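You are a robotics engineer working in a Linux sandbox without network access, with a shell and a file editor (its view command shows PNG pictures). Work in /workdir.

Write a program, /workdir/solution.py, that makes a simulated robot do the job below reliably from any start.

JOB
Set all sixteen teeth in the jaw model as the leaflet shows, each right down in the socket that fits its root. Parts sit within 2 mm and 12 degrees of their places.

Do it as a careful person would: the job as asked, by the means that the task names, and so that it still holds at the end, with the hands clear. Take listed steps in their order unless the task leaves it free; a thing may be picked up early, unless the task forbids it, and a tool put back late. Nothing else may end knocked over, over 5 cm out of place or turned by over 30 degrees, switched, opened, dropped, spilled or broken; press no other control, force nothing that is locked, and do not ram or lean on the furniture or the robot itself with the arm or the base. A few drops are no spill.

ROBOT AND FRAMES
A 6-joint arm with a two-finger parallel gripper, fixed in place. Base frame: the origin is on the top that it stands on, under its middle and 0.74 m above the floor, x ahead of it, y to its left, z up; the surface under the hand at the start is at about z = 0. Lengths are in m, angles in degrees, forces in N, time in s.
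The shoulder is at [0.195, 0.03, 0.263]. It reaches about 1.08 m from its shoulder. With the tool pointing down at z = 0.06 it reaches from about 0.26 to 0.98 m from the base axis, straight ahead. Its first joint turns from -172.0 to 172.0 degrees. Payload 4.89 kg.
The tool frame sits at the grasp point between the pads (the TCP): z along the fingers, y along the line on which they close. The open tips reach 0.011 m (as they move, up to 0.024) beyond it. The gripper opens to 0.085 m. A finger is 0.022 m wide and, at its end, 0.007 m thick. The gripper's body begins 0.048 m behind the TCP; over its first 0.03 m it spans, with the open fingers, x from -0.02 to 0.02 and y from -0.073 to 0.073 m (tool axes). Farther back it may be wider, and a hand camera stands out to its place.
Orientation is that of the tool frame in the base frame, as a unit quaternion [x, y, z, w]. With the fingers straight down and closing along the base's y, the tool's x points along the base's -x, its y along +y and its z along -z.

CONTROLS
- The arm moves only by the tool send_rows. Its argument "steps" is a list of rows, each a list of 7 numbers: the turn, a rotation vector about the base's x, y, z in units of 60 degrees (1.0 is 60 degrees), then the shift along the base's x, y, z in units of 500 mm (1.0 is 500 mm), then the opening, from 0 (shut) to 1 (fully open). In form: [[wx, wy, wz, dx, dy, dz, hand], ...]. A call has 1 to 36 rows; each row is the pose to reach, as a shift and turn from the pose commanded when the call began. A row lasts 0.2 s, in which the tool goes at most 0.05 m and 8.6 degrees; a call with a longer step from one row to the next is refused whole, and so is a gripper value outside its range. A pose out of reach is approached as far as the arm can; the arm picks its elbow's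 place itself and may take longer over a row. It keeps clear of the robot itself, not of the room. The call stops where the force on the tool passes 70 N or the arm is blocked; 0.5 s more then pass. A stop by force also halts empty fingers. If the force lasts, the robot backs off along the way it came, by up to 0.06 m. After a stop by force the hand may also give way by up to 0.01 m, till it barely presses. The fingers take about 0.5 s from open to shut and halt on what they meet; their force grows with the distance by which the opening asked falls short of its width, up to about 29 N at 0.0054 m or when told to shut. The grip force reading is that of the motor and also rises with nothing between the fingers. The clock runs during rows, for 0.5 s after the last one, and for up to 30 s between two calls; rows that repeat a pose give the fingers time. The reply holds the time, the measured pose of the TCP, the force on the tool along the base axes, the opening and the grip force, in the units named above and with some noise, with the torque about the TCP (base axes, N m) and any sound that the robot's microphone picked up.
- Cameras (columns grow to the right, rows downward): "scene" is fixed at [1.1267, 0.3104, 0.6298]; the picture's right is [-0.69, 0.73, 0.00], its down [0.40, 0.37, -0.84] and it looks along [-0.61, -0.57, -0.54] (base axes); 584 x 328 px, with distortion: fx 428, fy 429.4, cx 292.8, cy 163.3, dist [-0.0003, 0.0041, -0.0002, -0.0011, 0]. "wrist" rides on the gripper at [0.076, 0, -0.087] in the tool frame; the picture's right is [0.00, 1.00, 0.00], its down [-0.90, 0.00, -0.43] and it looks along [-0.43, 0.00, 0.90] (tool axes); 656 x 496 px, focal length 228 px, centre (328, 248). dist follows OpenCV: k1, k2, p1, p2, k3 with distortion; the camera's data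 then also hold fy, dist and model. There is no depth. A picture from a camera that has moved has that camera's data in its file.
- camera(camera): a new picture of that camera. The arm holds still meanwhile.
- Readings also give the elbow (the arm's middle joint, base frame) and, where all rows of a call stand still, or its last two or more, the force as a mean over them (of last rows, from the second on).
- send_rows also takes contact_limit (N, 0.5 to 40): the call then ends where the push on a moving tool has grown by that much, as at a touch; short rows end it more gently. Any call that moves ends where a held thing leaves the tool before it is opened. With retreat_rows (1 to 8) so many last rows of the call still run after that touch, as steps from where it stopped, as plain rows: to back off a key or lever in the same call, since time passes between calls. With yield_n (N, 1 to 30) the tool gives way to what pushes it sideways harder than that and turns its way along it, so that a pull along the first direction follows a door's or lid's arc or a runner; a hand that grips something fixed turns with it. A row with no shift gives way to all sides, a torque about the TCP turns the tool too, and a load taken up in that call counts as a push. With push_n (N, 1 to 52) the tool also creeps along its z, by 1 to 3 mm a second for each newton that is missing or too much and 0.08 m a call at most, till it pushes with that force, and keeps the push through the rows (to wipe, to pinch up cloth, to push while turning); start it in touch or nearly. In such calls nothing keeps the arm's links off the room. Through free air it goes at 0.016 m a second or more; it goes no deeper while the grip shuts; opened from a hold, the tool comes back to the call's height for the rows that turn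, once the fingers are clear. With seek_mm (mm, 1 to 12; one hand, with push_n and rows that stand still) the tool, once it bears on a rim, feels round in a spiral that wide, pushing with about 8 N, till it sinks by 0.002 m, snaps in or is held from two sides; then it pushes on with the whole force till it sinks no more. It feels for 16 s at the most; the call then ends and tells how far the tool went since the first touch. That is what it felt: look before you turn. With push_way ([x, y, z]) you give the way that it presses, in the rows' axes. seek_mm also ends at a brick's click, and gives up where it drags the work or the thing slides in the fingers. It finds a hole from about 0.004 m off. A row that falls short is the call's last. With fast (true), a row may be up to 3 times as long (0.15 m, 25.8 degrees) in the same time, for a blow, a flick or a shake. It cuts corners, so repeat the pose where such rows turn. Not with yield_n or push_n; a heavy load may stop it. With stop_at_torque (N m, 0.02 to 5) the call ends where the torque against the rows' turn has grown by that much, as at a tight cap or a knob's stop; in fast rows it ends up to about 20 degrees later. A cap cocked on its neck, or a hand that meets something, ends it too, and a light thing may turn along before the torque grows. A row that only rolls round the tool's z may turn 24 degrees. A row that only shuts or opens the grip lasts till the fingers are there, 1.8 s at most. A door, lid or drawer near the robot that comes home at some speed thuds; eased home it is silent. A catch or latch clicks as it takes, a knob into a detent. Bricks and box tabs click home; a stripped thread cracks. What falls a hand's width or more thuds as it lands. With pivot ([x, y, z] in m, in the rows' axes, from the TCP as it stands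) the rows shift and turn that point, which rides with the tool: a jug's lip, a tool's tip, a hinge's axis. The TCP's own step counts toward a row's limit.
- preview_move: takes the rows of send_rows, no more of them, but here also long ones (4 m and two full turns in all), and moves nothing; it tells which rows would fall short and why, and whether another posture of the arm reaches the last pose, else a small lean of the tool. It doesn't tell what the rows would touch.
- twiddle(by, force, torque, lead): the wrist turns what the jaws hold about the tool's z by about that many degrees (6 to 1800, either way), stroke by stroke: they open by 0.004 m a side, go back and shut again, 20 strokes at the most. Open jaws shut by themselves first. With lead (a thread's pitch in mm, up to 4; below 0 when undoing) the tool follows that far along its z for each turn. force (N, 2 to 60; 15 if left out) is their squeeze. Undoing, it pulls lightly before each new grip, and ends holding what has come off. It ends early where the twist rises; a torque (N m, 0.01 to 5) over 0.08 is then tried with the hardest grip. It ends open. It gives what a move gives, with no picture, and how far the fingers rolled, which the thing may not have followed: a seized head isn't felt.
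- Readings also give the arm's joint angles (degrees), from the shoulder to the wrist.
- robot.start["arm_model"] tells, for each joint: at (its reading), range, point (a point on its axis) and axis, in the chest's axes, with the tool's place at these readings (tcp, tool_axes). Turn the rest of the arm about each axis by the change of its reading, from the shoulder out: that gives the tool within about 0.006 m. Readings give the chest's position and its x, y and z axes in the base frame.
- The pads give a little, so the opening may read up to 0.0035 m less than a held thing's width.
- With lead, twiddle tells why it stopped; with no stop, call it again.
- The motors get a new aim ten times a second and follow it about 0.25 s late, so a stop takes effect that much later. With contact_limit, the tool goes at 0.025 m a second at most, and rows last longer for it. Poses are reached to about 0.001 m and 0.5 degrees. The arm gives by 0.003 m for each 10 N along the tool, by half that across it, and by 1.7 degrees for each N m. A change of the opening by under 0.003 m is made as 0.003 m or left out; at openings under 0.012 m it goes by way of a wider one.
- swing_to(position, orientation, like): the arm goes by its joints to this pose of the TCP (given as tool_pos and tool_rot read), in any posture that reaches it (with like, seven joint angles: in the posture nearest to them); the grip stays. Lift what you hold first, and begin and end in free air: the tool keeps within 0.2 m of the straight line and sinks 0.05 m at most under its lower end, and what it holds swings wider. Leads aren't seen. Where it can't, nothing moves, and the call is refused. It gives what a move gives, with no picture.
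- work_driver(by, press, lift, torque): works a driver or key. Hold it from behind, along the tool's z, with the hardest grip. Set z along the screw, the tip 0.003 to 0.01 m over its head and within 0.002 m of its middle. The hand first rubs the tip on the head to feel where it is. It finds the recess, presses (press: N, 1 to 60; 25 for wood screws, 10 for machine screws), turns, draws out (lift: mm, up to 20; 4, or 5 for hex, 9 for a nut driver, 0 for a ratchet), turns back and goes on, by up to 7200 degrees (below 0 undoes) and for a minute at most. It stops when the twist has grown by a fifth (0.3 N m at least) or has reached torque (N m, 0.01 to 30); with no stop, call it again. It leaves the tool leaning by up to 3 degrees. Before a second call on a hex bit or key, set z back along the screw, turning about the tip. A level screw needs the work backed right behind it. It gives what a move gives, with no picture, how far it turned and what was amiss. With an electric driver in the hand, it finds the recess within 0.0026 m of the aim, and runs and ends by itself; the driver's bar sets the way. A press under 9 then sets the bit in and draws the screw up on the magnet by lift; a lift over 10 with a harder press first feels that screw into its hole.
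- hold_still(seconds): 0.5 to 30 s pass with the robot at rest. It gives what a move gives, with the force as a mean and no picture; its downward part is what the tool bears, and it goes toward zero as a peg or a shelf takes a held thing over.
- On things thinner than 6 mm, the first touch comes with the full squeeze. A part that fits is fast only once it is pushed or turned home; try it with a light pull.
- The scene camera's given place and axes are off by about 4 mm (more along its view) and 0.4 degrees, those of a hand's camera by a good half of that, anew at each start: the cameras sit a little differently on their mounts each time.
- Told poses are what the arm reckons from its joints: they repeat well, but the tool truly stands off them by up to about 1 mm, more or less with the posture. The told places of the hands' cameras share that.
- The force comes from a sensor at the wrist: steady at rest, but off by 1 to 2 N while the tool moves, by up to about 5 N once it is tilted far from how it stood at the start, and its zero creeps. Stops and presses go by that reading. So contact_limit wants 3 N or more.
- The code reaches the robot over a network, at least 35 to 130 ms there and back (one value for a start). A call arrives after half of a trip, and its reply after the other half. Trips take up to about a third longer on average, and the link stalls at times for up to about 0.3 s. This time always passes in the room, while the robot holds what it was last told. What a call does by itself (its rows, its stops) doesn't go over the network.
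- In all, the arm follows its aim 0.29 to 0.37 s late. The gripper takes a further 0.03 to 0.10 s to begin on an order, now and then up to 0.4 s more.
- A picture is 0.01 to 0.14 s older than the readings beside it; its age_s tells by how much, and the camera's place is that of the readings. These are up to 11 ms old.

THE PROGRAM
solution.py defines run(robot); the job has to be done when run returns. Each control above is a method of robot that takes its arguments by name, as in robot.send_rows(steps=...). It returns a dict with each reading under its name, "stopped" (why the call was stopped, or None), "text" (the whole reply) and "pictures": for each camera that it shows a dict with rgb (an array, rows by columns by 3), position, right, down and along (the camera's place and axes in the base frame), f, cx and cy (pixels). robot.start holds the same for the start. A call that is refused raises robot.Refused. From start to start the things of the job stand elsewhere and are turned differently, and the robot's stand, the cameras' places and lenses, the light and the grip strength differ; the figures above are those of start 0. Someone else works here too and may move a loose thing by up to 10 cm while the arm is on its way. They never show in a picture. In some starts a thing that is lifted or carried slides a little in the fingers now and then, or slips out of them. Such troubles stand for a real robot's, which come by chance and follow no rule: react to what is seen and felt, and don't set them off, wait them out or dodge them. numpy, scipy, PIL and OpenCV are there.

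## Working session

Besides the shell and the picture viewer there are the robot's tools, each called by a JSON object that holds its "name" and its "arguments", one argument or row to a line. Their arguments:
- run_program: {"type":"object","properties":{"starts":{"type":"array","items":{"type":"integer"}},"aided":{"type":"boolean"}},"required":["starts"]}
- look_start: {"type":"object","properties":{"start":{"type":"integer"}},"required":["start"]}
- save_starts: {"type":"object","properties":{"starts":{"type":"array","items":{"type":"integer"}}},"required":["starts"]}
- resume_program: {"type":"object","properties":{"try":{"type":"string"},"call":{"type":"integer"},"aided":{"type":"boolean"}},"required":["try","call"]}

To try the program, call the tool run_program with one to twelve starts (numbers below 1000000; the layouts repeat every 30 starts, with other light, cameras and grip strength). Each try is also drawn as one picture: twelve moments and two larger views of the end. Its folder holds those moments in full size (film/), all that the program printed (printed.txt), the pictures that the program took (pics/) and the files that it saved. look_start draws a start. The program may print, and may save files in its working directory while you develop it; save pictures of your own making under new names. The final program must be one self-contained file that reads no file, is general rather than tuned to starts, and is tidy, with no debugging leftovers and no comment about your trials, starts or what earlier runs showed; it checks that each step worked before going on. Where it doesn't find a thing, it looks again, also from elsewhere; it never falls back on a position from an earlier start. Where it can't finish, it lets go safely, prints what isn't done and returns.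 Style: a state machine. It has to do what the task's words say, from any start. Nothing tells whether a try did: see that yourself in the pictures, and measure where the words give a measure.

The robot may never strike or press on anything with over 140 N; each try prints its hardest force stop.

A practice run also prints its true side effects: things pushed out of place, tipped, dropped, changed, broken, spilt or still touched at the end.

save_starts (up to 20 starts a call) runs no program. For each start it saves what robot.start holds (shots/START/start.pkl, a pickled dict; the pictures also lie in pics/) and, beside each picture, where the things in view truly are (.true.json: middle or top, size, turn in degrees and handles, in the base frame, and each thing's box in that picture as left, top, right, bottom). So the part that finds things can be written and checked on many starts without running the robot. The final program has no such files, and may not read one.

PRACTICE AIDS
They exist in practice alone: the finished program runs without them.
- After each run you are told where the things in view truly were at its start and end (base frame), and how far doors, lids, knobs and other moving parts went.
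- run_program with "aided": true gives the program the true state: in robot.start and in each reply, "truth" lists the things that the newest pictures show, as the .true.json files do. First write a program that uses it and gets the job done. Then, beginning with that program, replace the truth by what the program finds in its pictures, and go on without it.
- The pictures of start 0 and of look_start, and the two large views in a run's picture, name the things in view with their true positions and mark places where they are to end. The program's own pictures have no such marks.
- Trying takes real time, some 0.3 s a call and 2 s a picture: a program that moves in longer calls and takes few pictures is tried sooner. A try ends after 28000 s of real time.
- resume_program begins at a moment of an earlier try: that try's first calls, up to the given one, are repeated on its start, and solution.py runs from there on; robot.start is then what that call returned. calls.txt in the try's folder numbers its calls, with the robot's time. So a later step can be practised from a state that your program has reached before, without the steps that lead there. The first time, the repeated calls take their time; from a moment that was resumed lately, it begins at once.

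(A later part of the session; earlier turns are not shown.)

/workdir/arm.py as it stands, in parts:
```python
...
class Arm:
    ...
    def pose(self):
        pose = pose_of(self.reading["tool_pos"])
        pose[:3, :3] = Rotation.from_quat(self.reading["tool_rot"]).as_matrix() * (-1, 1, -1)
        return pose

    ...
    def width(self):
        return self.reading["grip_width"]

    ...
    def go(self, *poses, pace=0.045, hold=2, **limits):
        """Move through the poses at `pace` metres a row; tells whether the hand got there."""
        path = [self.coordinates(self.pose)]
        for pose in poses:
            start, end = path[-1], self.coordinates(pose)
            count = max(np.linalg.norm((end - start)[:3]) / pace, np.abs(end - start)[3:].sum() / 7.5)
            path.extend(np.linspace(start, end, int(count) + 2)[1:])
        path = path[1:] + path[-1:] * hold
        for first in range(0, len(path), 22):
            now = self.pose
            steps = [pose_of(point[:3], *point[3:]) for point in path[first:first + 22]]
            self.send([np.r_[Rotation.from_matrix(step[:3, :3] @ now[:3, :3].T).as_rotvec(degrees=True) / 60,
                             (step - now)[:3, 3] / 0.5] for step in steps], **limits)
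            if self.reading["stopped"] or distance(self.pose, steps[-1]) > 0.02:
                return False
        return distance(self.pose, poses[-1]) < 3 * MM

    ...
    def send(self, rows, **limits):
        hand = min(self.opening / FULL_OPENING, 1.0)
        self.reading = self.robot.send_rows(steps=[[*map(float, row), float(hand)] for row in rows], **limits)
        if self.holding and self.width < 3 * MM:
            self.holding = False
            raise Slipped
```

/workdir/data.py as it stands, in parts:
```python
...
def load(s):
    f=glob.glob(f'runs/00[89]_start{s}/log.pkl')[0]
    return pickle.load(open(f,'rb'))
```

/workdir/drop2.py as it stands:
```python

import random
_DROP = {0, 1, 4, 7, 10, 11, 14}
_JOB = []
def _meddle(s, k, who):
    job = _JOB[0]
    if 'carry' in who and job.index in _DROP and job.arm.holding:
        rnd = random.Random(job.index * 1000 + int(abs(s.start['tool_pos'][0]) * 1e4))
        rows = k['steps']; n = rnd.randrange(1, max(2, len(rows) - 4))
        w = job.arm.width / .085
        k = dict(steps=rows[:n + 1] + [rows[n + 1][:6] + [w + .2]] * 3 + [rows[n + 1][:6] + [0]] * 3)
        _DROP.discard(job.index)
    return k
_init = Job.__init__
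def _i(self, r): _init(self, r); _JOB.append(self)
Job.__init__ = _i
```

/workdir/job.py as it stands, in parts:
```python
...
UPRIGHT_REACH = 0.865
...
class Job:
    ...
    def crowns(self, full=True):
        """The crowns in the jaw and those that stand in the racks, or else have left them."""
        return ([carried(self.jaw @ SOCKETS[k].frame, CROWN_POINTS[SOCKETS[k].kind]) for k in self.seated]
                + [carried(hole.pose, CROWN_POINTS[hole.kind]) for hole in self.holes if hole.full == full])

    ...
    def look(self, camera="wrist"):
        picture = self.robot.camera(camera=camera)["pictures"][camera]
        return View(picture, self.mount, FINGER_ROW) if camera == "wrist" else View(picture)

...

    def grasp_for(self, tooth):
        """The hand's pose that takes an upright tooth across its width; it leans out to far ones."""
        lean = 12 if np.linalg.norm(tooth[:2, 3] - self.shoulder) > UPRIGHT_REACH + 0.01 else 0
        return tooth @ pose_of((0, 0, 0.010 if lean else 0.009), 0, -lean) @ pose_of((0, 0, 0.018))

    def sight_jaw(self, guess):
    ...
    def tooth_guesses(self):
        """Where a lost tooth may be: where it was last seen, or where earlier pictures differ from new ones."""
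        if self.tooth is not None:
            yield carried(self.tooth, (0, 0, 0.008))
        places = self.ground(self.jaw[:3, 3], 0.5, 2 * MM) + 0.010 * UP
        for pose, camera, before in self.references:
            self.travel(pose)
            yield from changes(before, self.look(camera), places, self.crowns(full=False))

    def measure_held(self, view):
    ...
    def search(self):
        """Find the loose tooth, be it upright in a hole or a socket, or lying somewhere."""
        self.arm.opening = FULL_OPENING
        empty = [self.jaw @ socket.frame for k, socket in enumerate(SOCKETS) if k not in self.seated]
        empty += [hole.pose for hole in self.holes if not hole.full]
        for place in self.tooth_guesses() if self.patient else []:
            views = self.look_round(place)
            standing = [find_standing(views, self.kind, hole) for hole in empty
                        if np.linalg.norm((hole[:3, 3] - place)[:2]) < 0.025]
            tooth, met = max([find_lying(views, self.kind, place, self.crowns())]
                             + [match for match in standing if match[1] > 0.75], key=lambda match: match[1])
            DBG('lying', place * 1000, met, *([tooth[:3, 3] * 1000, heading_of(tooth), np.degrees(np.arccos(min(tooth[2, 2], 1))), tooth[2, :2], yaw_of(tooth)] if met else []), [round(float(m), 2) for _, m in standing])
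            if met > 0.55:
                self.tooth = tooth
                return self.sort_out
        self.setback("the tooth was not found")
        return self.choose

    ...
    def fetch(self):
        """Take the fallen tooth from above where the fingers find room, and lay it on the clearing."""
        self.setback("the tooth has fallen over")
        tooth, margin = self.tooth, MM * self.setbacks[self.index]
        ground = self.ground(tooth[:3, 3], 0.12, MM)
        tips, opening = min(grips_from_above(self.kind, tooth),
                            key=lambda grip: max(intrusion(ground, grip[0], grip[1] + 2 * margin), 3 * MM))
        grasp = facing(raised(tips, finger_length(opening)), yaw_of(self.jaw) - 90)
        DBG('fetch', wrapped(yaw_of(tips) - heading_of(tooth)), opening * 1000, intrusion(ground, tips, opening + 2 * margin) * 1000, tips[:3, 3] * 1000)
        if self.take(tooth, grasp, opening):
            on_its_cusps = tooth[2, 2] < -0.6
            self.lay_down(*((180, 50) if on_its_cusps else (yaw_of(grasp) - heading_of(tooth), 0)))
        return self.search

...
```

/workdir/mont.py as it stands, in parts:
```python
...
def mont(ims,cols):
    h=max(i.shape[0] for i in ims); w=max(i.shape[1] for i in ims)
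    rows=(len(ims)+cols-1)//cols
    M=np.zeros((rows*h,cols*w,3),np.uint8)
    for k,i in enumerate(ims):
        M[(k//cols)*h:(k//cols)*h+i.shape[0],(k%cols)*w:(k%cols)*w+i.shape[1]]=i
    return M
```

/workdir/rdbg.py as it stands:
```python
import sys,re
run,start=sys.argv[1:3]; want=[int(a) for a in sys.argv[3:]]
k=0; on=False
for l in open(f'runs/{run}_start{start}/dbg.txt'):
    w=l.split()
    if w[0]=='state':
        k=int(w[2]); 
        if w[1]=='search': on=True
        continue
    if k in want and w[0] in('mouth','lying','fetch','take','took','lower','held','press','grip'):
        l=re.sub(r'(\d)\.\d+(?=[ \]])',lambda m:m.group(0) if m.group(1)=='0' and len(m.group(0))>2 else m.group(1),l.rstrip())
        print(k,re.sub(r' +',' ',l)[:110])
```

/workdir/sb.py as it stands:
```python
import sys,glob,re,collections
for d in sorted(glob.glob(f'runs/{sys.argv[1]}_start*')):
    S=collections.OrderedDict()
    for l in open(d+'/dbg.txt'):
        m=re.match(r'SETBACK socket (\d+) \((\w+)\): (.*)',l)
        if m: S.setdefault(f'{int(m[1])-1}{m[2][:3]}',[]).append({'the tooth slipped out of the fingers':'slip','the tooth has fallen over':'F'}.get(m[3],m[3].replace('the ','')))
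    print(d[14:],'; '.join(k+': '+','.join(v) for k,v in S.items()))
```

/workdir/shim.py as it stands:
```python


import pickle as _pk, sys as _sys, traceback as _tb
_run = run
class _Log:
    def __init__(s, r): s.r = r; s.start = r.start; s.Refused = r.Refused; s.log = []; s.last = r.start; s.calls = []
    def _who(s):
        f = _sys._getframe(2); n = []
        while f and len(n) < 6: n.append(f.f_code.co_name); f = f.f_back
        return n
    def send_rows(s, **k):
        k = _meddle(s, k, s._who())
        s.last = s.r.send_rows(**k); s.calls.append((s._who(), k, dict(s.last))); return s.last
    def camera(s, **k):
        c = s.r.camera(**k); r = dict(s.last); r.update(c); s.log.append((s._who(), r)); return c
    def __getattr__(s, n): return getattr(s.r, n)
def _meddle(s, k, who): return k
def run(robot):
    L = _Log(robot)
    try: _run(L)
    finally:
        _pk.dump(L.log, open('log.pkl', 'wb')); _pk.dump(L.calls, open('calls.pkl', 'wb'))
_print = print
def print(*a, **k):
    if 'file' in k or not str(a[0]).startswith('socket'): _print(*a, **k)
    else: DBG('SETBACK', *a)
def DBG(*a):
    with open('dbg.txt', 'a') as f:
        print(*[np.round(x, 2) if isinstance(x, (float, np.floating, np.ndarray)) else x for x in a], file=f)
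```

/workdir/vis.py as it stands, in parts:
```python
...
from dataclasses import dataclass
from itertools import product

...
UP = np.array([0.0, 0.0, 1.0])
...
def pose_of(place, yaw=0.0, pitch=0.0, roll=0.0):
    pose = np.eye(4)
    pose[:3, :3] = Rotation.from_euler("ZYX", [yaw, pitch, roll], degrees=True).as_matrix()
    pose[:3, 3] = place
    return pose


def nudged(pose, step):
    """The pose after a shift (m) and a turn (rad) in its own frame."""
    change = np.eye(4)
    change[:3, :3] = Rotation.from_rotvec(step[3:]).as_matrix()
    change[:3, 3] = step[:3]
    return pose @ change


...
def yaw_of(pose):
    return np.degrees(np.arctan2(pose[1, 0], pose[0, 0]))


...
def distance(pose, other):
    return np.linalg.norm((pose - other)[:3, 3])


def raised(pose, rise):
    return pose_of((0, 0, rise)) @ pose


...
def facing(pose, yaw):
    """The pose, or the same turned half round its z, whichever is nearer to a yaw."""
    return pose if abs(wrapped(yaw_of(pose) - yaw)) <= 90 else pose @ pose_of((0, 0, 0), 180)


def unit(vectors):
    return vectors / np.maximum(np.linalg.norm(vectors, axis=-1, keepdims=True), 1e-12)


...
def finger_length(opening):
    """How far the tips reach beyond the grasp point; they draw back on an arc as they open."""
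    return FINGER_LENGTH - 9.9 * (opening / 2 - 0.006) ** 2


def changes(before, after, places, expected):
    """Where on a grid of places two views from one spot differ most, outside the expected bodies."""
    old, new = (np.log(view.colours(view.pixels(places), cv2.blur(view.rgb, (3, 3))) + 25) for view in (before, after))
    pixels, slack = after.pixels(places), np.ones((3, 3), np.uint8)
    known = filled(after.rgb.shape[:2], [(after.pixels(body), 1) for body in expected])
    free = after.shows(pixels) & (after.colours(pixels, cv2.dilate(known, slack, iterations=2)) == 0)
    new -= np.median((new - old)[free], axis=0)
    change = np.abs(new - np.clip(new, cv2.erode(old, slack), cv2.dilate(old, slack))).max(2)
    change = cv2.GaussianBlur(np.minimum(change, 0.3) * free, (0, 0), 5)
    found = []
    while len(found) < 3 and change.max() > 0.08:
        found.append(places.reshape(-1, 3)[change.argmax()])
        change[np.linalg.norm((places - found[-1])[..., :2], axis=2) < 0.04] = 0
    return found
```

```bash
cd /workdir && cp arm.py arm_v3.py && cp job.py job_v3.py && cp vis.py vis_v3.py && python3 - <<'E'
s=open('arm.py').read()
old=s[s.index("        path = path[1:] + path[-1:] * hold"):s.index("        return distance(self.pose, poses[-1])")]
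new='''        path += path[-1:] * hold
        for first in range(1, len(path), 22):
            now = self.pose
            steps = [pose_of(point[:3], *point[3:]) for point in path[max(first - 1, 1):first + 22]]
            self.send([np.r_[turn_between(now, step) / 60, (step - now)[:3, 3] / 0.5] for step in steps], **limits)
            behind = np.linalg.norm(turn_between(self.pose, steps[-1]))
            if self.reading["stopped"] or distance(self.pose, steps[-1]) > 0.02 or behind > 5:
                return False
'''
s=s.replace(old,new)
open('arm.py','w').write(s)
s=open('vis.py').read()
s=s.replace('''def raised(pose, rise):''','''def turn_between(pose, other):
    """The turn from one pose to another, as a rotation vector in degrees."""
    return Rotation.from_matrix(other[:3, :3] @ pose[:3, :3].T).as_rotvec(degrees=True)


def raised(pose, rise):''')
open('vis.py','w').write(s)
E
sed -n 34,54p arm.py; grep -h '^lying' runs/0{19,20,21,22}_start*/dbg.txt | python3 -c "
import sys,re
import numpy as np
m=[float(re.search(r'\] (\S+)',l).group(1)) for l in sys.stdin]
print(np.histogram(m,bins=np.arange(0,1.05,.05)))"; grep -H '^lying' runs/0{20,21,22}_start*/dbg.txt | awk '{for(i=1;i<=NF;i++) if($i ~ /\]$/){m=$(i+1);break}; if(m>0.38&&m<0.6) print}' | sed 's/runs\///; s/\/dbg.txt:lying//' | cut -c1-120
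```

```text
        easy = self.easy_yaw(pose[:3, 3])
        return np.r_[pose[:3, 3], easy + wrapped(yaw - easy), pitch, roll]

    def go(self, *poses, pace=0.045, hold=2, **limits):
        """Move through the poses at `pace` metres a row; tells whether the hand got there."""
        path = [self.coordinates(self.pose)]
        for pose in poses:
            start, end = path[-1], self.coordinates(pose)
            count = max(np.linalg.norm((end - start)[:3]) / pace, np.abs(end - start)[3:].sum() / 7.5)
            path.extend(np.linspace(start, end, int(count) + 2)[1:])
        path += path[-1:] * hold
        for first in range(1, len(path), 22):
            now = self.pose
            steps = [pose_of(point[:3], *point[3:]) for point in path[max(first - 1, 1):first + 22]]
            self.send([np.r_[turn_between(now, step) / 60, (step - now)[:3, 3] / 0.5] for step in steps], **limits)
            behind = np.linalg.norm(turn_between(self.pose, steps[-1]))
            if self.reading["stopped"] or distance(self.pose, steps[-1]) > 0.02 or behind > 5:
                return False
        return distance(self.pose, poses[-1]) < 3 * MM

    def touch_down(self, pose, force):
(array([ 0,  0,  1,  4, 11, 49, 38, 29, 46, 28, 23, 16, 10, 32, 18, 27, 40,
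       16, 33, 80]), array([0.  , 0.05, 0.1 , 0.15, 0.2 , 0.25, 0.3 , 0.35, 0.4 , 0.45, 0.5 ,
       0.55, 0.6 , 0.65, 0.7 , 0.75, 0.8 , 0.85, 0.9 , 0.95, 1.  ]))
020_start11 [ 823.66 -201.27   52.75] 0.42 [ 798.78 -199.24   43.63] 81.45 88.4 [0.17 0.99]
020_start13 [ 461.9  -279.19   22.54] 0.59 [ 461.11 -279.46   31.22] 37.39 171.63 [-0.06  0.13]
020_start13 [ 461.76 -288.87   20.47] 0.52 [ 452.56 -295.05   24.65] -40.08 151.22 [ 0.34 -0.35]
020_start13 [ 824.7  -201.43   54.47] 0.45 [ 799.89 -199.63   45.65] 81.6 89.22 [0.27 0.96]
020_start13 [ 457.46 -301.93   13.72] 0.53 [ 462.41 -280.49   29.89] 26.1 172.45 [-0.08 -0.1 ]
020_start13 [ 459.93 -289.07   20.47] 0.53 [ 462.61 -280.84   28.11] 1.19 173.2 [0.02 0.12]
020_start3 [ 770.57 -372.27   18.81] 0.46 [ 774.77 -379.64   20.64] -156.61 168.45 [-0.08 -0.18]
020_start3 [ 596.85 -247.82   72.81] 0.4 [ 605.32 -240.4    66.67] 27.87 85.81 [-0.97  0.23]
020_start3 [ 631.53 -262.5    38.11] 0.39 [ 658.3  -272.66   36.39] 125.69 75.91 [-0.91 -0.33]
020_start3 [ 687.53 -426.5    38.11] 0.44 [ 726.33 -425.66   25.58] 11.16 93.34 [-1.    0.06]
020_start3 [ 759.53 -408.5    38.11] 0.4 [ 753.62 -398.72   25.82] -101.11 97.29 [-0.99 -0.08]
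020_start3 [ 753.53 -288.5    18.81] 0.39 [ 747.04 -313.35   27.  ] -93.82 94.21 [-0.06  1.  ]
020_start3 [ 763.53 -368.5    18.81] 0.41 [ 755.08 -394.5    25.32] -96.6 91.16 [-1.   -0.01]
020_start3 [ 596.85 -247.82   72.81] 0.39 [ 619.46 -261.82   60.06] 27.75 102.45 [0.12 0.97]
020_start3 [ 631.53 -262.5    38.11] 0.42 [ 620.92 -269.57   35.28] 49.93 69.11 [-0.89  0.29]
020_start3 [ 685.53 -426.5    38.11] 0.39 [ 714.07 -426.19   26.75] 8.19 93.38 [-0.03  1.  ]
020_start3 [ 755.53 -292.5    18.81] 0.42 [ 744.13 -296.79   27.07] -95.36 89.57 [-0.97 -0.23]
020_start3 [ 759.53 -408.5    38.11] 0.41 [ 767.35 -430.87    8.27] 2.02 139.84 [-0.64 -0.05]
020_start3 [ 763.53 -368.5    18.81] 0.39 [ 754.85 -395.74   24.52] -98.61 97.86 [0.   0.99]
020_start3 [ 596.85 -247.82   72.81] 0.4 [ 605.47 -240.49   66.13] 27.67 86.69 [-0.97  0.22]
020_start3 [ 631.53 -262.5    38.11] 0.42 [ 621.02 -269.81   35.42] 49.4 70.3 [-0.88  0.34]
020_start3 [ 571.53 -232.5    38.11] 0.39 [ 580.83 -210.01   17.26] 29.5 91.05 [-0.06  1.  ]
020_start3 [ 755.53 -292.5    18.81] 0.4 [ 744.22 -296.82   27.71] -95.25 90.65 [-1.   -0.08]
020_start3 [ 759.53 -408.5    38.11] 0.4 [ 753.87 -397.89   26.32] -100.76 94.42 [-0.98 -0.16]
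020_start3 [ 631.53 -262.5    38.11] 0.41 [ 620.72 -269.68   35.68] 49.39 70.52 [-0.9   0.29]
020_start3 [ 543.53 -274.5    38.11] 0.44 [ 530.15 -302.81   25.12] -86.32 91.02 [-0.98  0.17]
020_start3 [ 755.53 -292.5    18.81] 0.39 [ 743.77 -296.03   26.82] -96.31 93.66 [-0.99 -0.08]
020_start3 [ 759.53 -408.5    38.11] 0.4 [ 753.52 -402.62   22.55] -102.9 105.36 [-0.96 -0.02]
020_start3 [ 763.53 -368.5    18.81] 0.42 [ 755.28 -394.25   25.64] -96.24 93.58 [-1. -0.]
021_start13 [ 957.2  -385.17   20.05] 0.44 [ 951.02 -369.65   13.24] 100.14 70.08 [0.01 0.94] -169.68 []
021_start13 [ 259.2  -239.17   20.05] 0.43 [ 250.38 -253.77   20.91] -98.38 88.45 [-0.03  1.  ] -8.42 []
021_start13 [ 261.2  -309.17   20.05] 0.47 [ 273.04 -302.17   16.55] 79.4 101.17 [-0.66  0.73] 179.38 []
021_start13 [ 775.2  -305.17   20.05] 0.4 [ 745.56 -298.11   19.84] -87.87 67.25 [-0.45  0.81] -10.06 []
021_start13 [603.67 -84.76  16.31] 0.54 [589.83 -79.72  17.1 ] -35.91 68.7 [0.43 0.83] 64.77 []
021_start13 [599.2  -95.17  10.  ] 0.54 [590.46 -80.56  17.39] -36.34 70.39 [0.49 0.81] 65.16 []
021_start13 [610.09 -90.98  28.42] 0.51 [588.06 -85.11  15.75] -34.36 83.77 [-0.99 -0.07] -66.59 []
021_start13 [595.2  -95.17  10.  ] 0.52 [588.29 -85.08  16.77] -32.87 85.61 [-0.8  0.6] 51.25 []
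021_start13 [ 957.2  -387.17   20.05] 0.44 [ 938.83 -400.33   20.5 ] -98.13 88.35 [-0.2   0.98] -8.48 []
021_start13 [595.2  -85.17  10.  ] 0.53 [582.16 -79.78  16.43] -31.6 68.49 [0.39 0.85] 67.97 []
021_start13 [ 559.2  -361.17   39.35] 0.55 [ 582.28 -363.06   30.55] -173.72 89.11 [0.37 0.93] -83.36 []
021_start13 [ 574.33 -363.94   30.68] 0.55 [ 582.59 -363.     31.51] -174.23 88.05 [-0.05  1.  ] -84.33 []
021_start13 [ 637.2  -289.17   39.35] 0.4 [ 646.08 -283.2    25.19] 95.93 120.92 [-0.28  0.81] -164.17 []
021_start13 [595.2  -95.17  10.  ] 0.53 [587.99 -85.07  15.58] -33.68 83.87 [-0.93  0.35] 40.6 []
021_start13 [ 957.2  -385.17   20.05] 0.46 [ 938.9  -400.82   20.51] -98.25 88.84 [-0.14  0.99] -8.42 []
021_start13 [595.2  -85.17  10.  ] 0.53 [582.35 -79.87  16.62] -31.68 69.12 [0.34 0.87] 66.12 []
021_start13 [ 559.2  -359.17   39.35] 0.54 [ 582.05 -362.97   30.96] -173.76 90.2 [0.16 0.99] -83.79 []
021_start13 [ 637.2  -289.17   39.35] 0.39 [ 650.39 -299.16   31.19] 93.95 80.51 [-0.04  0.99] -176.45 []
021_start13 [ 957.2  -385.17   20.05] 0.44 [ 951.31 -369.88   12.84] 99.73 70.3 [0.06 0.94] -169.07 []
021_start13 [ 259.2  -235.17   20.05] 0.42 [ 250.36 -260.01   20.84] -98.82 91.06 [-0.07  1.  ] -8.75 []
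021_start13 [ 559.2  -359.17   39.35] 0.56 [ 582.31 -363.44   30.34] -173.34 90.07 [0.36 0.93] -83.37 []
021_start13 [ 574.37 -364.37   30.33] 0.56 [ 581.92 -363.32   29.99] -173.08 92.57 [0.4  0.92] -84.2 []
021_start13 [ 573.99 -364.29   29.63] 0.57 [ 582.54 -362.99   30.31] -173.87 90.24 [0.22 0.98] -83.93 []
021_start2066 [ 602.87 -116.55   10.  ] 0.56 [ 600.05 -109.24   15.06] -30.83 85.26 [-0.93  0.35] 46.8 []
021_start2066 [ 606.9  -113.32   15.72] 0.57 [ 600.19 -109.08   14.88] -30.81 85.59 [-0.93  0.37] 48.34 []
021_start2066 [ 607.04 -113.16   15.5 ] 0.58 [ 600.13 -109.05   15.36] -30.88 85.1 [-0.93  0.35] 46.37 []
021_start2066 [ 606.97 -113.14   16.04] 0.56 [ 599.99 -109.06   15.42] -31.16 84.72 [-0.92  0.38] 46.17 []
021_start2066 [ 606.81 -113.19   16.16] 0.58 [ 600.1  -108.95   14.25] -30.75 85.52 [-0.94  0.34] 47.07 []
021_start2066 [ 606.95 -113.03   14.88] 0.57 [ 600.3  -108.79   14.64] -30.36 85.89 [-0.95  0.3 ] 46.9 []
021_start2066 [ 607.19 -112.82   15.21] 0.58 [ 600.12 -108.95   14.04] -30.62 86.07 [-0.94  0.33] 48.43 []
021_start3 [ 705.71 -372.46   75.09] 0.39 [ 706.07 -375.17   79.45] 117.65 67.09 [-0.34  0.85] -161.23 [0.36]
022_start13 [ 767.74 -378.12   20.32] 0.59 [ 769.26 -368.93   19.16] 65.49 59.83 [0.45 0.74] 172.29 []
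022_start2066 [616.46 -74.01  16.12] 0.53 [610.48 -75.91   9.3 ] 25.85 54.21 [0.07 0.81] 118.82 []
022_start2066 [613.04 -82.16  10.  ] 0.53 [609.16 -74.    12.98] 7.74 79.01 [0.24 0.95] 100.54 []
022_start2066 [627.04 -74.16  10.  ] 0.51 [609.41 -74.18  11.47] 5.5 66.15 [-0.88 -0.25] -30.14 []
022_start2066 [ 603.04 -106.16   10.  ] 0.44 [610.45 -75.91  10.28] 28.12 65.9 [0.35 0.84] 127.81 []
022_start2066 [613.18 -82.43  10.  ] 0.52 [609.13 -73.71  11.37] 1.09 61.97 [0.3  0.83] 100.84 []
022_start2066 [627.18 -74.43  10.  ] 0.48 [610.01 -75.87   9.78] 24.5 62.42 [0.1  0.88] 117.4 []
022_start2066 [ 603.18 -106.43   10.  ] 0.45 [610.75 -76.37  10.43] 30.72 61.44 [0.22 0.85] 127.7 []
022_start2066 [613.18 -80.43  10.  ] 0.52 [609.38 -73.52  10.68] 0.91 59.81 [0.21 0.84] 97.93 []
022_start2066 [627.18 -74.43  10.  ] 0.49 [608.8  -74.28  12.27] 5.54 72.56 [-0.54 -0.79] -72.92 []
022_start2066 [ 603.18 -106.43   10.  ] 0.46 [610.18 -76.24  11.21] 27.28 65.99 [0.25 0.88] 123.94 []
022_start2066 [ 531.05 -366.1    73.09] 0.39 [ 527.59 -351.88   80.15] 81.21 85.71 [-0.94  0.34] 159.69 []
022_start2066 [613.18 -82.43  10.  ] 0.56 [608.56 -75.48  16.83] 16.17 111.01 [-0.03  0.93] 106.74 []
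022_start2066 [634.97 -72.28  10.  ] 0.4 [636.79 -65.15   8.47] 17.78 55.96 [-0.82 -0.11] 4.66 []
022_start2066 [628.52 -73.25  41.09] 0.42 [634.16 -60.7    6.66] 15.12 86.78 [-1.   -0.01] 1.13 []
022_start2066 [649.03 -66.31  10.  ] 0.52 [647.56 -56.91  14.78] 15.74 55.54 [-0.82  0.  ] 15.98 []
022_start2066 [678.93 -62.1   10.  ] 0.39 [662.64 -61.99  17.29] 1.09 54.64 [-0.79 -0.19] -20.89 []
022_start3 [ 264.63 -274.19   18.81] 0.39 [ 263.21 -268.7    19.36] -87.09 93.38 [0.24 0.97] 2.06 []
022_start3 [ 958.63 -380.19   18.81] 0.42 [ 952.62 -361.16   14.68] -91.93 105.28 [0.4  0.88] -8.86 []
022_start3 [ 262.63 -408.19   18.81] 0.41 [ 262.78 -413.2    14.81] 93.07 113.51 [0.33 0.86] 174.35 []
022_start3 [ 638.75 -283.81   38.11] 0.39 [ 650.85 -261.23   35.04] 98.07 78.23 [-0.26  0.94] -175.18 []
022_start3 [ 958.75 -379.81   18.81] 0.43 [ 954.1  -379.32   12.29] 100.82 72.71 [-0.01  0.95] -169.3 []
022_start3 [ 262.75 -405.81   18.81] 0.5 [ 263.76 -415.72   19.01] -97.46 90.71 [-0.07  1.  ] -7.41 []
022_start3 [ 960.75 -281.81   10.  ] 0.4 [ 953.07 -279.66   16.57] -96.52 88.19 [-0.37  0.93] -7.24 []
022_start3 [ 960.75 -241.81   10.  ] 0.42 [ 952.35 -246.33   17.99] 85.44 112.03 [-0.89  0.27] -134.01 []
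022_start3 [ 960.75 -321.81   10.  ] 0.47 [ 952.83 -320.98   17.45] -96.92 89.91 [-0.32  0.95] -6.95 []
022_start3 [ 262.95 -245.9    18.81] 0.43 [ 263.06 -238.14   19.16] -97.86 93.5 [0.11 0.99] -8.24 []
022_start3 [ 262.95 -411.9    18.81] 0.5 [ 263.71 -415.07   20.1 ] -97.43 88.76 [-0.2   0.98] -7.69 []
022_start3 [ 960.95 -283.9    10.  ] 0.4 [ 953.11 -281.93   16.95] -97.4 86.25 [-0.22  0.97] -8.26 []
022_start3 [ 960.95 -243.9    10.  ] 0.43 [ 953.01 -245.03   16.97] -98.62 89.29 [0.23 0.97] -8.45 []
022_start3 [ 960.95 -323.9    10.  ] 0.45 [ 952.9  -323.72   17.5 ] 97.42 88.47 [0.14 0.99] -172.37 []
022_start3 [ 262.95 -243.9    18.81] 0.42 [ 263.07 -248.42   12.25] -98.45 112.85 [-0.15  0.91] -4.81 []
022_start3 [ 262.95 -411.9    18.81] 0.45 [ 262.48 -418.92    7.16] -79.88 59.14 [-0.06  0.86] 8.08 []
022_start3 [ 960.95 -281.9    10.  ] 0.41 [ 952.23 -282.46   18.35] -94.78 92.11 [-0.92 -0.38] 170.18 []
022_start3 [ 960.95 -241.9    10.  ] 0.41 [ 953.36 -244.99   15.95] -96.82 87.36 [-0.26  0.97] -7.52 []
022_start3 [ 960.95 -321.9    10.  ] 0.44 [ 953.46 -322.35   16.32] 95.47 93.49 [0.37 0.93] -175.94 []
022_start3 [ 262.95 -243.9    18.81] 0.43 [ 262.85 -238.35   20.49] -98.05 91.15 [0.18 0.98] -8.26 []
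022_start3 [ 262.95 -407.9    18.81] 0.46 [ 263.78 -402.84   19.82] -97.6 91.99 [0.25 0.97] -8.11 []
022_start3 [ 960.95 -283.9    10.  ] 0.46 [ 951.57 -298.65   19.5 ] 83.48 116.1 [0.2  0.88] 167.81 []
022_start3 [ 960.95 -243.9    10.  ] 0.5 [ 953.89 -257.81   13.98] -94.06 96.33 [-0.54  0.83] 0.08 []
022_start3 [ 960.95 -323.9    10.  ] 0.44 [ 941.74 -338.34   18.4 ] -98.16 89.37 [0.02 1.  ] -8.15 []
022_start3 [ 262.95 -245.9    18.81] 0.43 [ 262.62 -237.97   19.3 ] -96.69 87.74 [-0.56  0.83] -8.21 []
022_start3 [ 262.95 -411.9    18.81] 0.47 [ 261.82 -417.03   12.01] -82.07 88.96 [-0.29  0.96] 7.61 []
022_start3 [ 960.95 -281.9    10.  ] 0.43 [ 952.83 -279.38   17.43] -97.5 86.01 [-0.19  0.98] -8.29 []
022_start3 [ 960.95 -241.9    10.  ] 0.45 [ 954.24 -254.61   13.94] -91.81 100.74 [-0.44  0.88] 3.51 []
022_start3 [ 960.95 -321.9    10.  ] 0.46 [ 941.64 -316.14   18.25] 97.64 92.62 [-0.3   0.95] -171.54 []
```

```bash
cd /workdir && python3 - <<'E'
s=open('job.py').read()
s=s.replace('''    def grasp_for(self, tooth):
        """The hand's pose that takes an upright tooth across its width; it leans out to far ones."""
        lean = 12 if np.linalg.norm(tooth[:2, 3] - self.shoulder) > UPRIGHT_REACH + 0.01 else 0
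        return tooth @ pose_of((0, 0, 0.010 if lean else 0.009), 0, -lean) @ pose_of((0, 0, 0.018))
''','''    def lean_for(self, pose):
        """By how many degrees the hand has to lean out to reach a pose."""
        return 12 if np.linalg.norm(pose[:2, 3] - self.shoulder) > UPRIGHT_REACH + 0.01 else 0

    def grasp_for(self, tooth):
        """The hand's pose that takes an upright tooth across its width."""
        lean = self.lean_for(tooth)
        return tooth @ pose_of((0, 0, 0.010 if lean else 0.009), 0, -lean) @ pose_of((0, 0, 0.018))
''')
s=s.replace('''        grasp = facing(raised(tips, finger_length(opening)), yaw_of(self.jaw) - 90)
''','''        across = np.cross(unit(tips[:2, 3] - self.shoulder) @ tips[:2, :3], UP)
        leaning = nudged(tips, np.r_[0, 0, 0, np.radians(self.lean_for(tips)) * across])
        grasp = facing(leaning @ pose_of(finger_length(opening) * UP), yaw_of(self.jaw) - 90)
''')
s=s.replace('''            if met > 0.55:
                self.tooth = tooth
''','''            if met > (0.45 if distance(pose_of(place), self.clearing) < 0.04 else 0.55):
                self.tooth = tooth
''')
s=s.replace('''            yield from changes(before, self.look(camera), places, self.crowns(full=False))
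''','''            found = changes(before, self.look(camera), places, self.crowns(full=False))
            yield from islice(found, 2 + self.setbacks[self.index])
''')
open('job.py','w').write(s)
s=open('vis.py').read()
s=s.replace("from itertools import product","from itertools import islice, product")
s=s.replace('''    """Where on a grid of places two views from one spot differ most, outside the expected bodies."""''','''    """Where on a grid of places two views from one spot differ, outside the expected bodies; the most first."""''')
s=s.replace('''    found = []
    while len(found) < 3 and change.max() > 0.08:
        found.append(places.reshape(-1, 3)[change.argmax()])
        change[np.linalg.norm((places - found[-1])[..., :2], axis=2) < 0.04] = 0
    return found''','''    while change.max() > 0.08:
        place = places.reshape(-1, 3)[change.argmax()]
        change[np.linalg.norm((places - place)[..., :2], axis=2) < 0.04] = 0
        yield place''')
open('vis.py','w').write(s)
E
python3 - <<'E'
import os; os.chdir('/workdir')
exec(open('vis.py').read())
sh=np.array([.06,0]); 
for yaw in (0,60,179):
    tips=pose_of((.868,-.461,.004),yaw)
    across=np.cross(unit(tips[:2,3]-sh)@tips[:2,:3],UP)
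    l=nudged(tips,np.r_[0,0,0,np.radians(12)*across]); print(np.round(l[:3,2],3))
E
cat vis.py arm.py job.py shim.py drop2.py > solution.py && python3 -m pyflakes solution.py 2>/dev/null | head
```

```text
[-0.181  0.103  0.978]
[-0.181  0.103  0.978]
[-0.181  0.103  0.978]
```

{"name": "run_program", "arguments": {
  "starts": [22,2066]
}}

```text
start 22: the program ran to its end; ended at 1891 s after 833 calls; force stops 0; side effects: none; picture: runs/023_start22/film.png
truly, at the start (base frame, m): molar tooth middle [0.9, -0.201, 0.041], turned 180.0 degrees; incisor tooth middle [0.824, -0.201, 0.044], turned -180.0 degrees; premolar tooth middle [0.9, -0.267, 0.042], turned -180.0 degrees; wisdom tooth middle [0.824, -0.267, 0.043], turned -180.0 degrees; canine tooth middle [0.9, -0.333, 0.045], turned -180.0 degrees; molar tooth middle [0.824, -0.333, 0.041], turned -180.0 degrees; incisor tooth middle [0.9, -0.399, 0.044], turned -180.0 degrees; premolar tooth middle [0.824, -0.399, 0.042], turned -180.0 degrees; premolar tooth middle [0.41, -0.201, 0.042], turned 180.0 degrees; molar tooth middle [0.334, -0.201, 0.041], turned -180.0 degrees; wisdom tooth middle [0.41, -0.267, 0.043], turned 180.0 degrees; incisor tooth middle [0.334, -0.267, 0.044], turned -180.0 degrees; incisor tooth middle [0.41, -0.333, 0.044], turned 180.0 degrees; canine tooth middle [0.334, -0.333, 0.045], turned -180.0 degrees; molar tooth middle [0.41, -0.399, 0.041], turned -180.0 degrees; premolar tooth middle [0.334, -0.399, 0.042], turned 180.0 degrees
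truly, at the end (base frame, m): molar tooth middle [0.69, -0.3, 0.061], turned 105.0 degrees; incisor tooth middle [0.643, -0.221, 0.064], turned 148.0 degrees; premolar tooth middle [0.672, -0.252, 0.062], turned 118.0 degrees; wisdom tooth middle [0.773, -0.422, 0.019], turned 131.0 degrees; canine tooth middle [0.659, -0.234, 0.065], turned 132.0 degrees; molar tooth middle [0.698, -0.335, 0.061], turned 100.0 degrees; incisor tooth middle [0.626, -0.215, 0.064], turned 168.0 degrees; premolar tooth middle [0.682, -0.273, 0.062], turned -69.0 degrees; premolar tooth middle [0.553, -0.273, 0.062], turned -112.0 degrees; molar tooth middle [0.544, -0.3, 0.061], turned -105.0 degrees; wisdom tooth middle [0.531, -0.365, 0.063], turned -99.0 degrees; incisor tooth middle [0.608, -0.215, 0.064], turned 11.0 degrees; incisor tooth middle [0.591, -0.221, 0.064], turned -151.0 degrees; canine tooth middle [0.576, -0.234, 0.065], turned -134.0 degrees; molar tooth middle [0.536, -0.334, 0.061], turned -102.0 degrees; premolar tooth middle [0.562, -0.252, 0.062], turned -121.0 degrees
not done: sockets 2 (wisdom)

start 2066: the program ran to its end; ended at 1328 s after 601 calls; force stops 0; side effects: none; picture: runs/023_start2066/film.png
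truly, at the start (base frame, m): molar tooth middle [0.9, -0.201, 0.041], turned 180.0 degrees; incisor tooth middle [0.824, -0.201, 0.044], turned -180.0 degrees; premolar tooth middle [0.9, -0.267, 0.042], turned -180.0 degrees; wisdom tooth middle [0.824, -0.267, 0.043], turned -180.0 degrees; canine tooth middle [0.9, -0.333, 0.045], turned -180.0 degrees; molar tooth middle [0.824, -0.333, 0.041], turned -180.0 degrees; incisor tooth middle [0.9, -0.399, 0.044], turned -180.0 degrees; premolar tooth middle [0.824, -0.399, 0.042], turned -180.0 degrees; premolar tooth middle [0.41, -0.201, 0.042], turned 180.0 degrees; molar tooth middle [0.334, -0.201, 0.041], turned -180.0 degrees; wisdom tooth middle [0.41, -0.267, 0.043], turned 180.0 degrees; incisor tooth middle [0.334, -0.267, 0.044], turned -180.0 degrees; incisor tooth middle [0.41, -0.333, 0.044], turned 180.0 degrees; canine tooth middle [0.334, -0.333, 0.045], turned -180.0 degrees; molar tooth middle [0.41, -0.399, 0.041], turned -180.0 degrees; premolar tooth middle [0.334, -0.399, 0.042], turned 180.0 degrees
truly, at the end (base frame, m): molar tooth middle [0.691, -0.301, 0.061], turned 104.0 degrees; incisor tooth middle [0.644, -0.221, 0.064], turned 150.0 degrees; premolar tooth middle [0.673, -0.252, 0.062], turned 119.0 degrees; wisdom tooth middle [0.703, -0.365, 0.063], turned -82.0 degrees; canine tooth middle [0.659, -0.234, 0.065], turned 134.0 degrees; molar tooth middle [0.698, -0.334, 0.061], turned 100.0 degrees; incisor tooth middle [0.626, -0.215, 0.064], turned 169.0 degrees; premolar tooth middle [0.682, -0.273, 0.062], turned 111.0 degrees; premolar tooth middle [0.552, -0.274, 0.062], turned -111.0 degrees; molar tooth middle [0.543, -0.301, 0.061], turned -106.0 degrees;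 wisdom tooth middle [0.531, -0.366, 0.063], turned 79.0 degrees; incisor tooth middle [0.608, -0.215, 0.064], turned -167.0 degrees; incisor tooth middle [0.59, -0.221, 0.064], turned -150.0 degrees; canine tooth middle [0.575, -0.234, 0.065], turned -134.0 degrees; molar tooth middle [0.536, -0.334, 0.061], turned -101.0 degrees; premolar tooth middle [0.562, -0.253, 0.062], turned -120.0 degrees
all sixteen teeth are set
```

```bash
cd /workdir; python3 sb.py 023; python3 rdbg.py 023 22 1 | head -60
```

```text
2066 0wis: slip,F; 1wis: slip,F; 4mol: slip,F; 7pre: slip,F; 10can: slip; 11can: slip,F; 14inc: slip,F
22 0wis: slip,F,tooth stands proud; 1wis: slip,tooth was not found,no such tooth stands in racks,tooth was not found,no such tooth stands in racks,tooth was not found,no such tooth stands in racks,tooth was not found; 4mol: slip; 7pre: slip,F; 10can: slip,F; 11can: slip,F; 14inc: slip,F
1 grip 26.3
1 lying [ 823 -267 54] 0.28 [ 813 -266 46] 175 81 [-0.94 0.31] -117 [0.11]
1 lying [ 712 -363 76] 0.49 [ 710.25 -363 94] 62 53 [-0.56 0.57] 122 [0.19]
1 lying [ 744 -387 20.28] 0.37 [ 731 -386 28] -114 90.59 [-0.3 0.95] -23 []
1 lying [ 710.68 -465 10. ] 0.44 [ 720.78 -493 12] -24 79 [-0.1 0.98] 64 []
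1 lying [ 704 -357 76] 0.45 [ 706 -356 93] -16 54 [0.31 0.75] 86 [0.21]
1 lying [ 714 -459 10. ] 0.34 [ 724 -429 10.08] 24 85 [-0.4 0.91] 111 []
1 lying [ 672 -381 39] 0.43 [ 658 -376 27] 6 85 [-0.8 -0.6] -77 []
1 lying [ 823 -267 54] 0.28 [ 813 -266 47] 178 78 [-0.75 0.63] -104 [0.12]
1 lying [ 712 -363 76] 0.46 [ 712 -364 95] 87 70.98 [0.3 0.9] -176 [0.17]
1 lying [ 710.68 -463 10. ] 0.33 [ 694 -449 32] -157 74 [0.06 0.96] -66 []
1 lying [ 744 -387 20.28] 0.4 [ 733 -396 23] 65 96 [-0.25 0.96] 156 []
1 lying [ 704 -357 76] 0.47 [ 706 -356 93] -16 55 [0.38 0.73] 89 [0.22]
1 lying [ 714 -459 10. ] 0.36 [ 707 -430.31 5] 21 92 [0.02 1. ] 111 []
1 lying [ 672 -381 39] 0.42 [ 658 -376 26 ] 8 85 [-0.58 -0.81] -78 []
1 lying [ 823 -267 54] 0.28 [ 811 -266 42] 179 117 [-0.89 -0.03] 4 [0.13]
1 lying [ 712 -363 76] 0.51 [ 709 -363 94] 66 56 [-0.82 0.14] 83 [0.21]
1 lying [ 708 -465 10. ] 0.33 [ 708 -450.49 9] -157 87 [0.3 0.95] -66 []
1 lying [ 744 -387 20.28] 0.38 [ 733 -396 24] 64 86 [0.01 1. ] 154 []
1 lying [ 704 -357 76] 0.47 [ 706 -356 93] -16 56 [0.39 0.73] 89 [0.2]
1 lying [ 714 -459 10. ] 0.38 [ 726 -429 6] 22 94 [0.07 0.99] 112 []
1 lying [ 672 -381 39] 0.44 [ 658 -377 25] 4 84 [-0.99 -0.13] -50.68 []
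1 lying [ 823 -267 54] 0.27 [ 813 -266 45] 178 94 [-0.97 0.24] -71 [0.14]
1 lying [ 712 -363 76] 0.48 [ 709 -363 94] 62 62 [0.57 0.68] 173 [0.19]
1 lying [ 710.68 -465 10. ] 0.44 [ 707 -493 12 ] -157 97 [0.16 0.98] -68 []
1 lying [ 744 -387 20.28] 0.38 [ 731 -386 30.67] -114 92 [0.29 0.96] -24 []
1 lying [ 704 -357 76] 0.49 [ 706 -356 93 ] -16 55 [0.37 0.73] 89 [0.25]
1 lying [ 714 -459 10. ] 0.37 [ 705 -430.62 3] 21 95 [0.12 0.99] 110.5 []
1 lying [ 672 -381 39] 0.44 [ 658 -376 27] 6 85 [-0.78 -0.62] -77 []
```

```bash
cd /workdir && cat mont.py | head -20; python3 - <<'E'
import pickle, numpy as np, cv2
L=pickle.load(open('runs/023_start22/log.pkl','rb'))
idx=[i for i,(w,r) in enumerate(L) if 'search' in w or 'tooth_guesses' in w or 'look_round' in w]
for i,(w,r) in enumerate(L[:75]):
    print(i,w[1:4],round(r['time']),np.round(r['tool_pos'],2)) if 38<i<62 else None
E
```

```text
import cv2,numpy as np,sys
def mont(ims,cols):
    h=max(i.shape[0] for i in ims); w=max(i.shape[1] for i in ims)
    rows=(len(ims)+cols-1)//cols
    M=np.zeros((rows*h,cols*w,3),np.uint8)
    for k,i in enumerate(ims):
        M[(k//cols)*h:(k//cols)*h+i.shape[0],(k%cols)*w:(k%cols)*w+i.shape[1]]=i
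    return M
39 ['look_from', 'look_round', 'search'] 267 [ 0.8  -0.27  0.15]
40 ['tooth_guesses', 'search', 'run'] 276 [ 0.62 -0.3   0.36]
41 ['look_from', 'look_round', 'search'] 280 [ 0.73 -0.36  0.15]
42 ['look_from', 'look_round', 'search'] 284 [ 0.71 -0.36  0.15]
43 ['look_from', 'look_round', 'search'] 286 [ 0.71 -0.44  0.15]
44 ['look_from', 'look_round', 'search'] 291 [ 0.69 -0.36  0.15]
45 ['look_from', 'look_round', 'search'] 304 [ 0.76 -0.39  0.15]
46 ['look_from', 'look_round', 'search'] 308 [ 0.74 -0.39  0.15]
47 ['look_from', 'look_round', 'search'] 310 [ 0.75 -0.44  0.15]
48 ['look_from', 'look_round', 'search'] 314 [ 0.73 -0.39  0.15]
49 ['look_from', 'look_round', 'search'] 326 [ 0.73 -0.44  0.15]
50 ['look_from', 'look_round', 'search'] 331 [ 0.71 -0.44  0.15]
51 ['look_from', 'look_round', 'search'] 333 [ 0.71 -0.44  0.15]
52 ['look_from', 'look_round', 'search'] 337 [ 0.69 -0.44  0.15]
53 ['tooth_guesses', 'search', 'run'] 349 [ 0.55 -0.26  0.29]
54 ['look_from', 'look_round', 'search'] 352 [ 0.72 -0.36  0.15]
55 ['look_from', 'look_round', 'search'] 356 [ 0.7  -0.36  0.15]
56 ['look_from', 'look_round', 'search'] 358 [ 0.7  -0.44  0.15]
57 ['look_from', 'look_round', 'search'] 362 [ 0.68 -0.36  0.15]
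58 ['look_from', 'look_round', 'search'] 375 [ 0.73 -0.44  0.15]
59 ['look_from', 'look_round', 'search'] 379 [ 0.71 -0.44  0.15]
60 ['look_from', 'look_round', 'search'] 381 [ 0.71 -0.44  0.15]
61 ['look_from', 'look_round', 'search'] 385 [ 0.69 -0.44  0.15]
```

```bash
cd /workdir && python3 - <<'E'
import pickle, numpy as np, cv2
from mont import mont
L=pickle.load(open('runs/023_start22/log.pkl','rb'))
ims=[L[i][1]['pictures']['wrist']['rgb'][:300,128:528] for i in (40,41,42,43,44,46)]
cv2.imwrite('v/a.png',mont(ims,3)[...,::-1])
E
```

```text
(no output)
```

View /workdir/v/a.png

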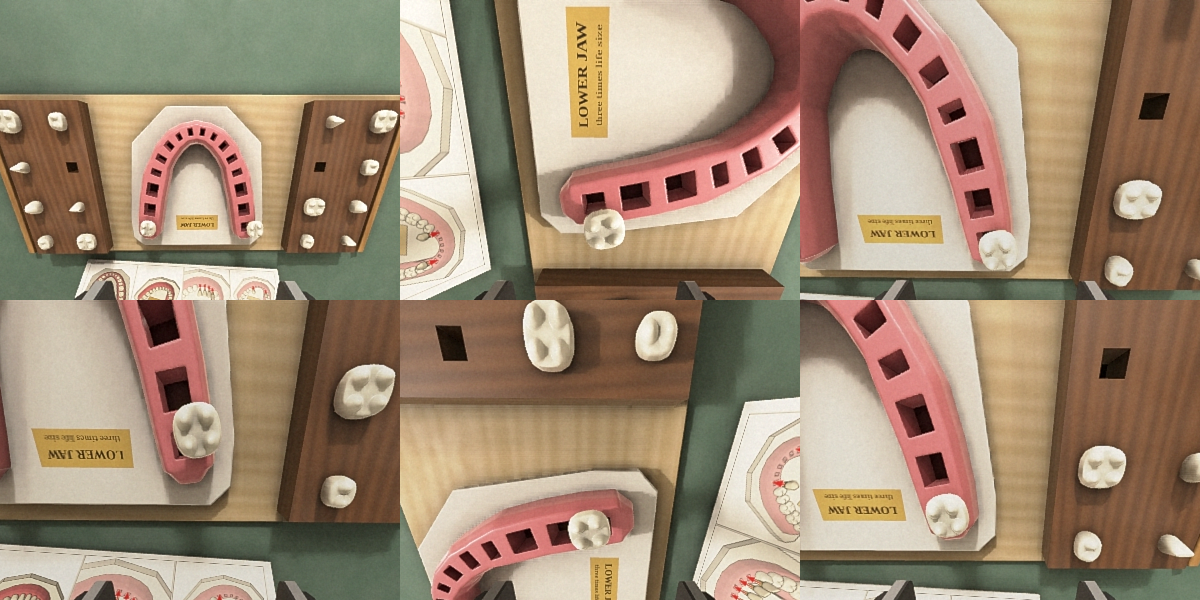

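```bash
cd /workdir && cat t19.py; grep -m1 '^jaw' runs/023_start22/dbg.txt; grep '^lying' runs/0{20,21,22,23}_start*/dbg.txt | grep -E '\[[0-9., ]+\]$' | sed 's/runs\///; s/\/dbg.txt:lying//' | awk '{print $1, $NF, $(NF-1)}' | sort | uniq -c | sort -k3 | awk '{printf "%s %s; ", $2,$3}' | cut -c1-1500
```

```text
# offline: refit every search triple of a run
import pickle,sys,time,numpy as np,cv2,re
exec(open('vis.py').read()); np.set_printoptions(suppress=True,precision=2)
st,idx=sys.argv[2],int(sys.argv[3]); d=f'runs/{sys.argv[1]}_start{st}'
L=pickle.load(open(d+'/log.pkl','rb'))
m=np.zeros(6); JV=[View(r['pictures']['wrist'],m,FINGER_ROW) for w,r in L if 'survey_jaw' in w][:5]
fit(JV,jaw_outline(set()),pose_of((.617,-.298,.065)),(20,20,20,0,0,5),(10,8,6,5,4,3,2,2),(3,3,4,.3,.3,.3))
V=[View(r['pictures']['wrist'],m,FINGER_ROW) for w,r in L if 'look_round' in w]
n=0;k=0;last=None
for l in open(d+'/dbg.txt'):
    w=l.split()
    if w[0]=='state': k=int(w[2])
    if w[0] in('upright','lying'):
        x=[float(a) for a in re.findall(r'-?\d+\.?\d*',l)]
        if last!=x[:3]: n+=1
        last=x[:3] if w[0]=='upright' else None
        if w[0]=='lying' and k==idx:
            t=time.time(); p,met=find_lying(V[3*n-3:3*n],SOCKETS[k].kind,np.array(x[:3])*MM,[])
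            print(np.round(x[:3]),x[3],'->',round(met,2),(p[:3,3]*1000).round(),round(heading_of(p)),round(np.degrees(np.arccos(p[2,2]))),round(time.time()-t,1))
jaw 0.95 [ 616.8  -297.78   66.28] -0.02
020_start13 0.05]; 020_start13 0.05]; 020_start20 0.07]; 020_start13 0.12]; 020_start3 0.93]; 020_start20 0.93]; 020_start11 0.94]; 020_start20 0.94]; 020_start11 0.94]; 020_start20 0.94]; 020_start13 0.94]; 020_start13 0.96]; 020_start3 0.97]; 020_start3 0.98]; 020_start3 0.98]; 020_start3 0.99]; 020_start13 0.99]; 020_start3 0.99]; 020_start11 0.99]; 021_start2008 [0.06]; 021_start2008 [0.07]; 022_start3 [0.07]; 021_start3 [0.07]; 021_start2008 [0.08]; 022_start13 [0.08]; 021_start13 [0.08]; 021_start13 [0.09]; 022_start3 [0.09]; 022_start13 [0.09]; 022_start13 [0.09]; 023_start22 [0.11]; 021_start13 [0.11]; 022_start13 [0.11]; 021_start2008 [0.11]; 022_start3 [0.11]; 021_start3 [0.11]; 023_start22 [0.12]; 021_start2008 [0.12]; 023_start2066 [0.12]; 023_start2066 [0.12]; 022_start22 [0.12]; 021_start2008 [0.12]; 023_start22 [0.12]; 022_start2066 [0.12]; 022_start13 [0.12]; 021_start13 [0.12]; 022_start3 [0.13]; 021_start13 [0.13]; 022_start3 [0.13]; 021_start3 [0.13]; 023_start22 [0.13]; 021_start13 [0.13]; 021_start3 [0.14]; 023_start22 [0.14]; 021_start2066 [0.14]; 022_start22 [0.15]; 022_start13 [0.15]; 023_start2066 [0.15]; 022_start2066 [0.16]; 021_start2066 [0.16]; 023_start2066 [0.16]; 023_start22 [0.16]; 021_start2066 [0.16]; 021_start13 [0.17]; 023_start22 [0.17]; 023_start22 [0.17]; 022_start3 [0.17]; 022_start2066 [0.17]; 023_start22 [0.18]; 022_start3 [0.18]; 022_start3 [0.18]; 023_start22 [0.19]; 023_start22 [0.19]; 023_start22 [0.19]; 021_start2066 [0.1]; 021_
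```

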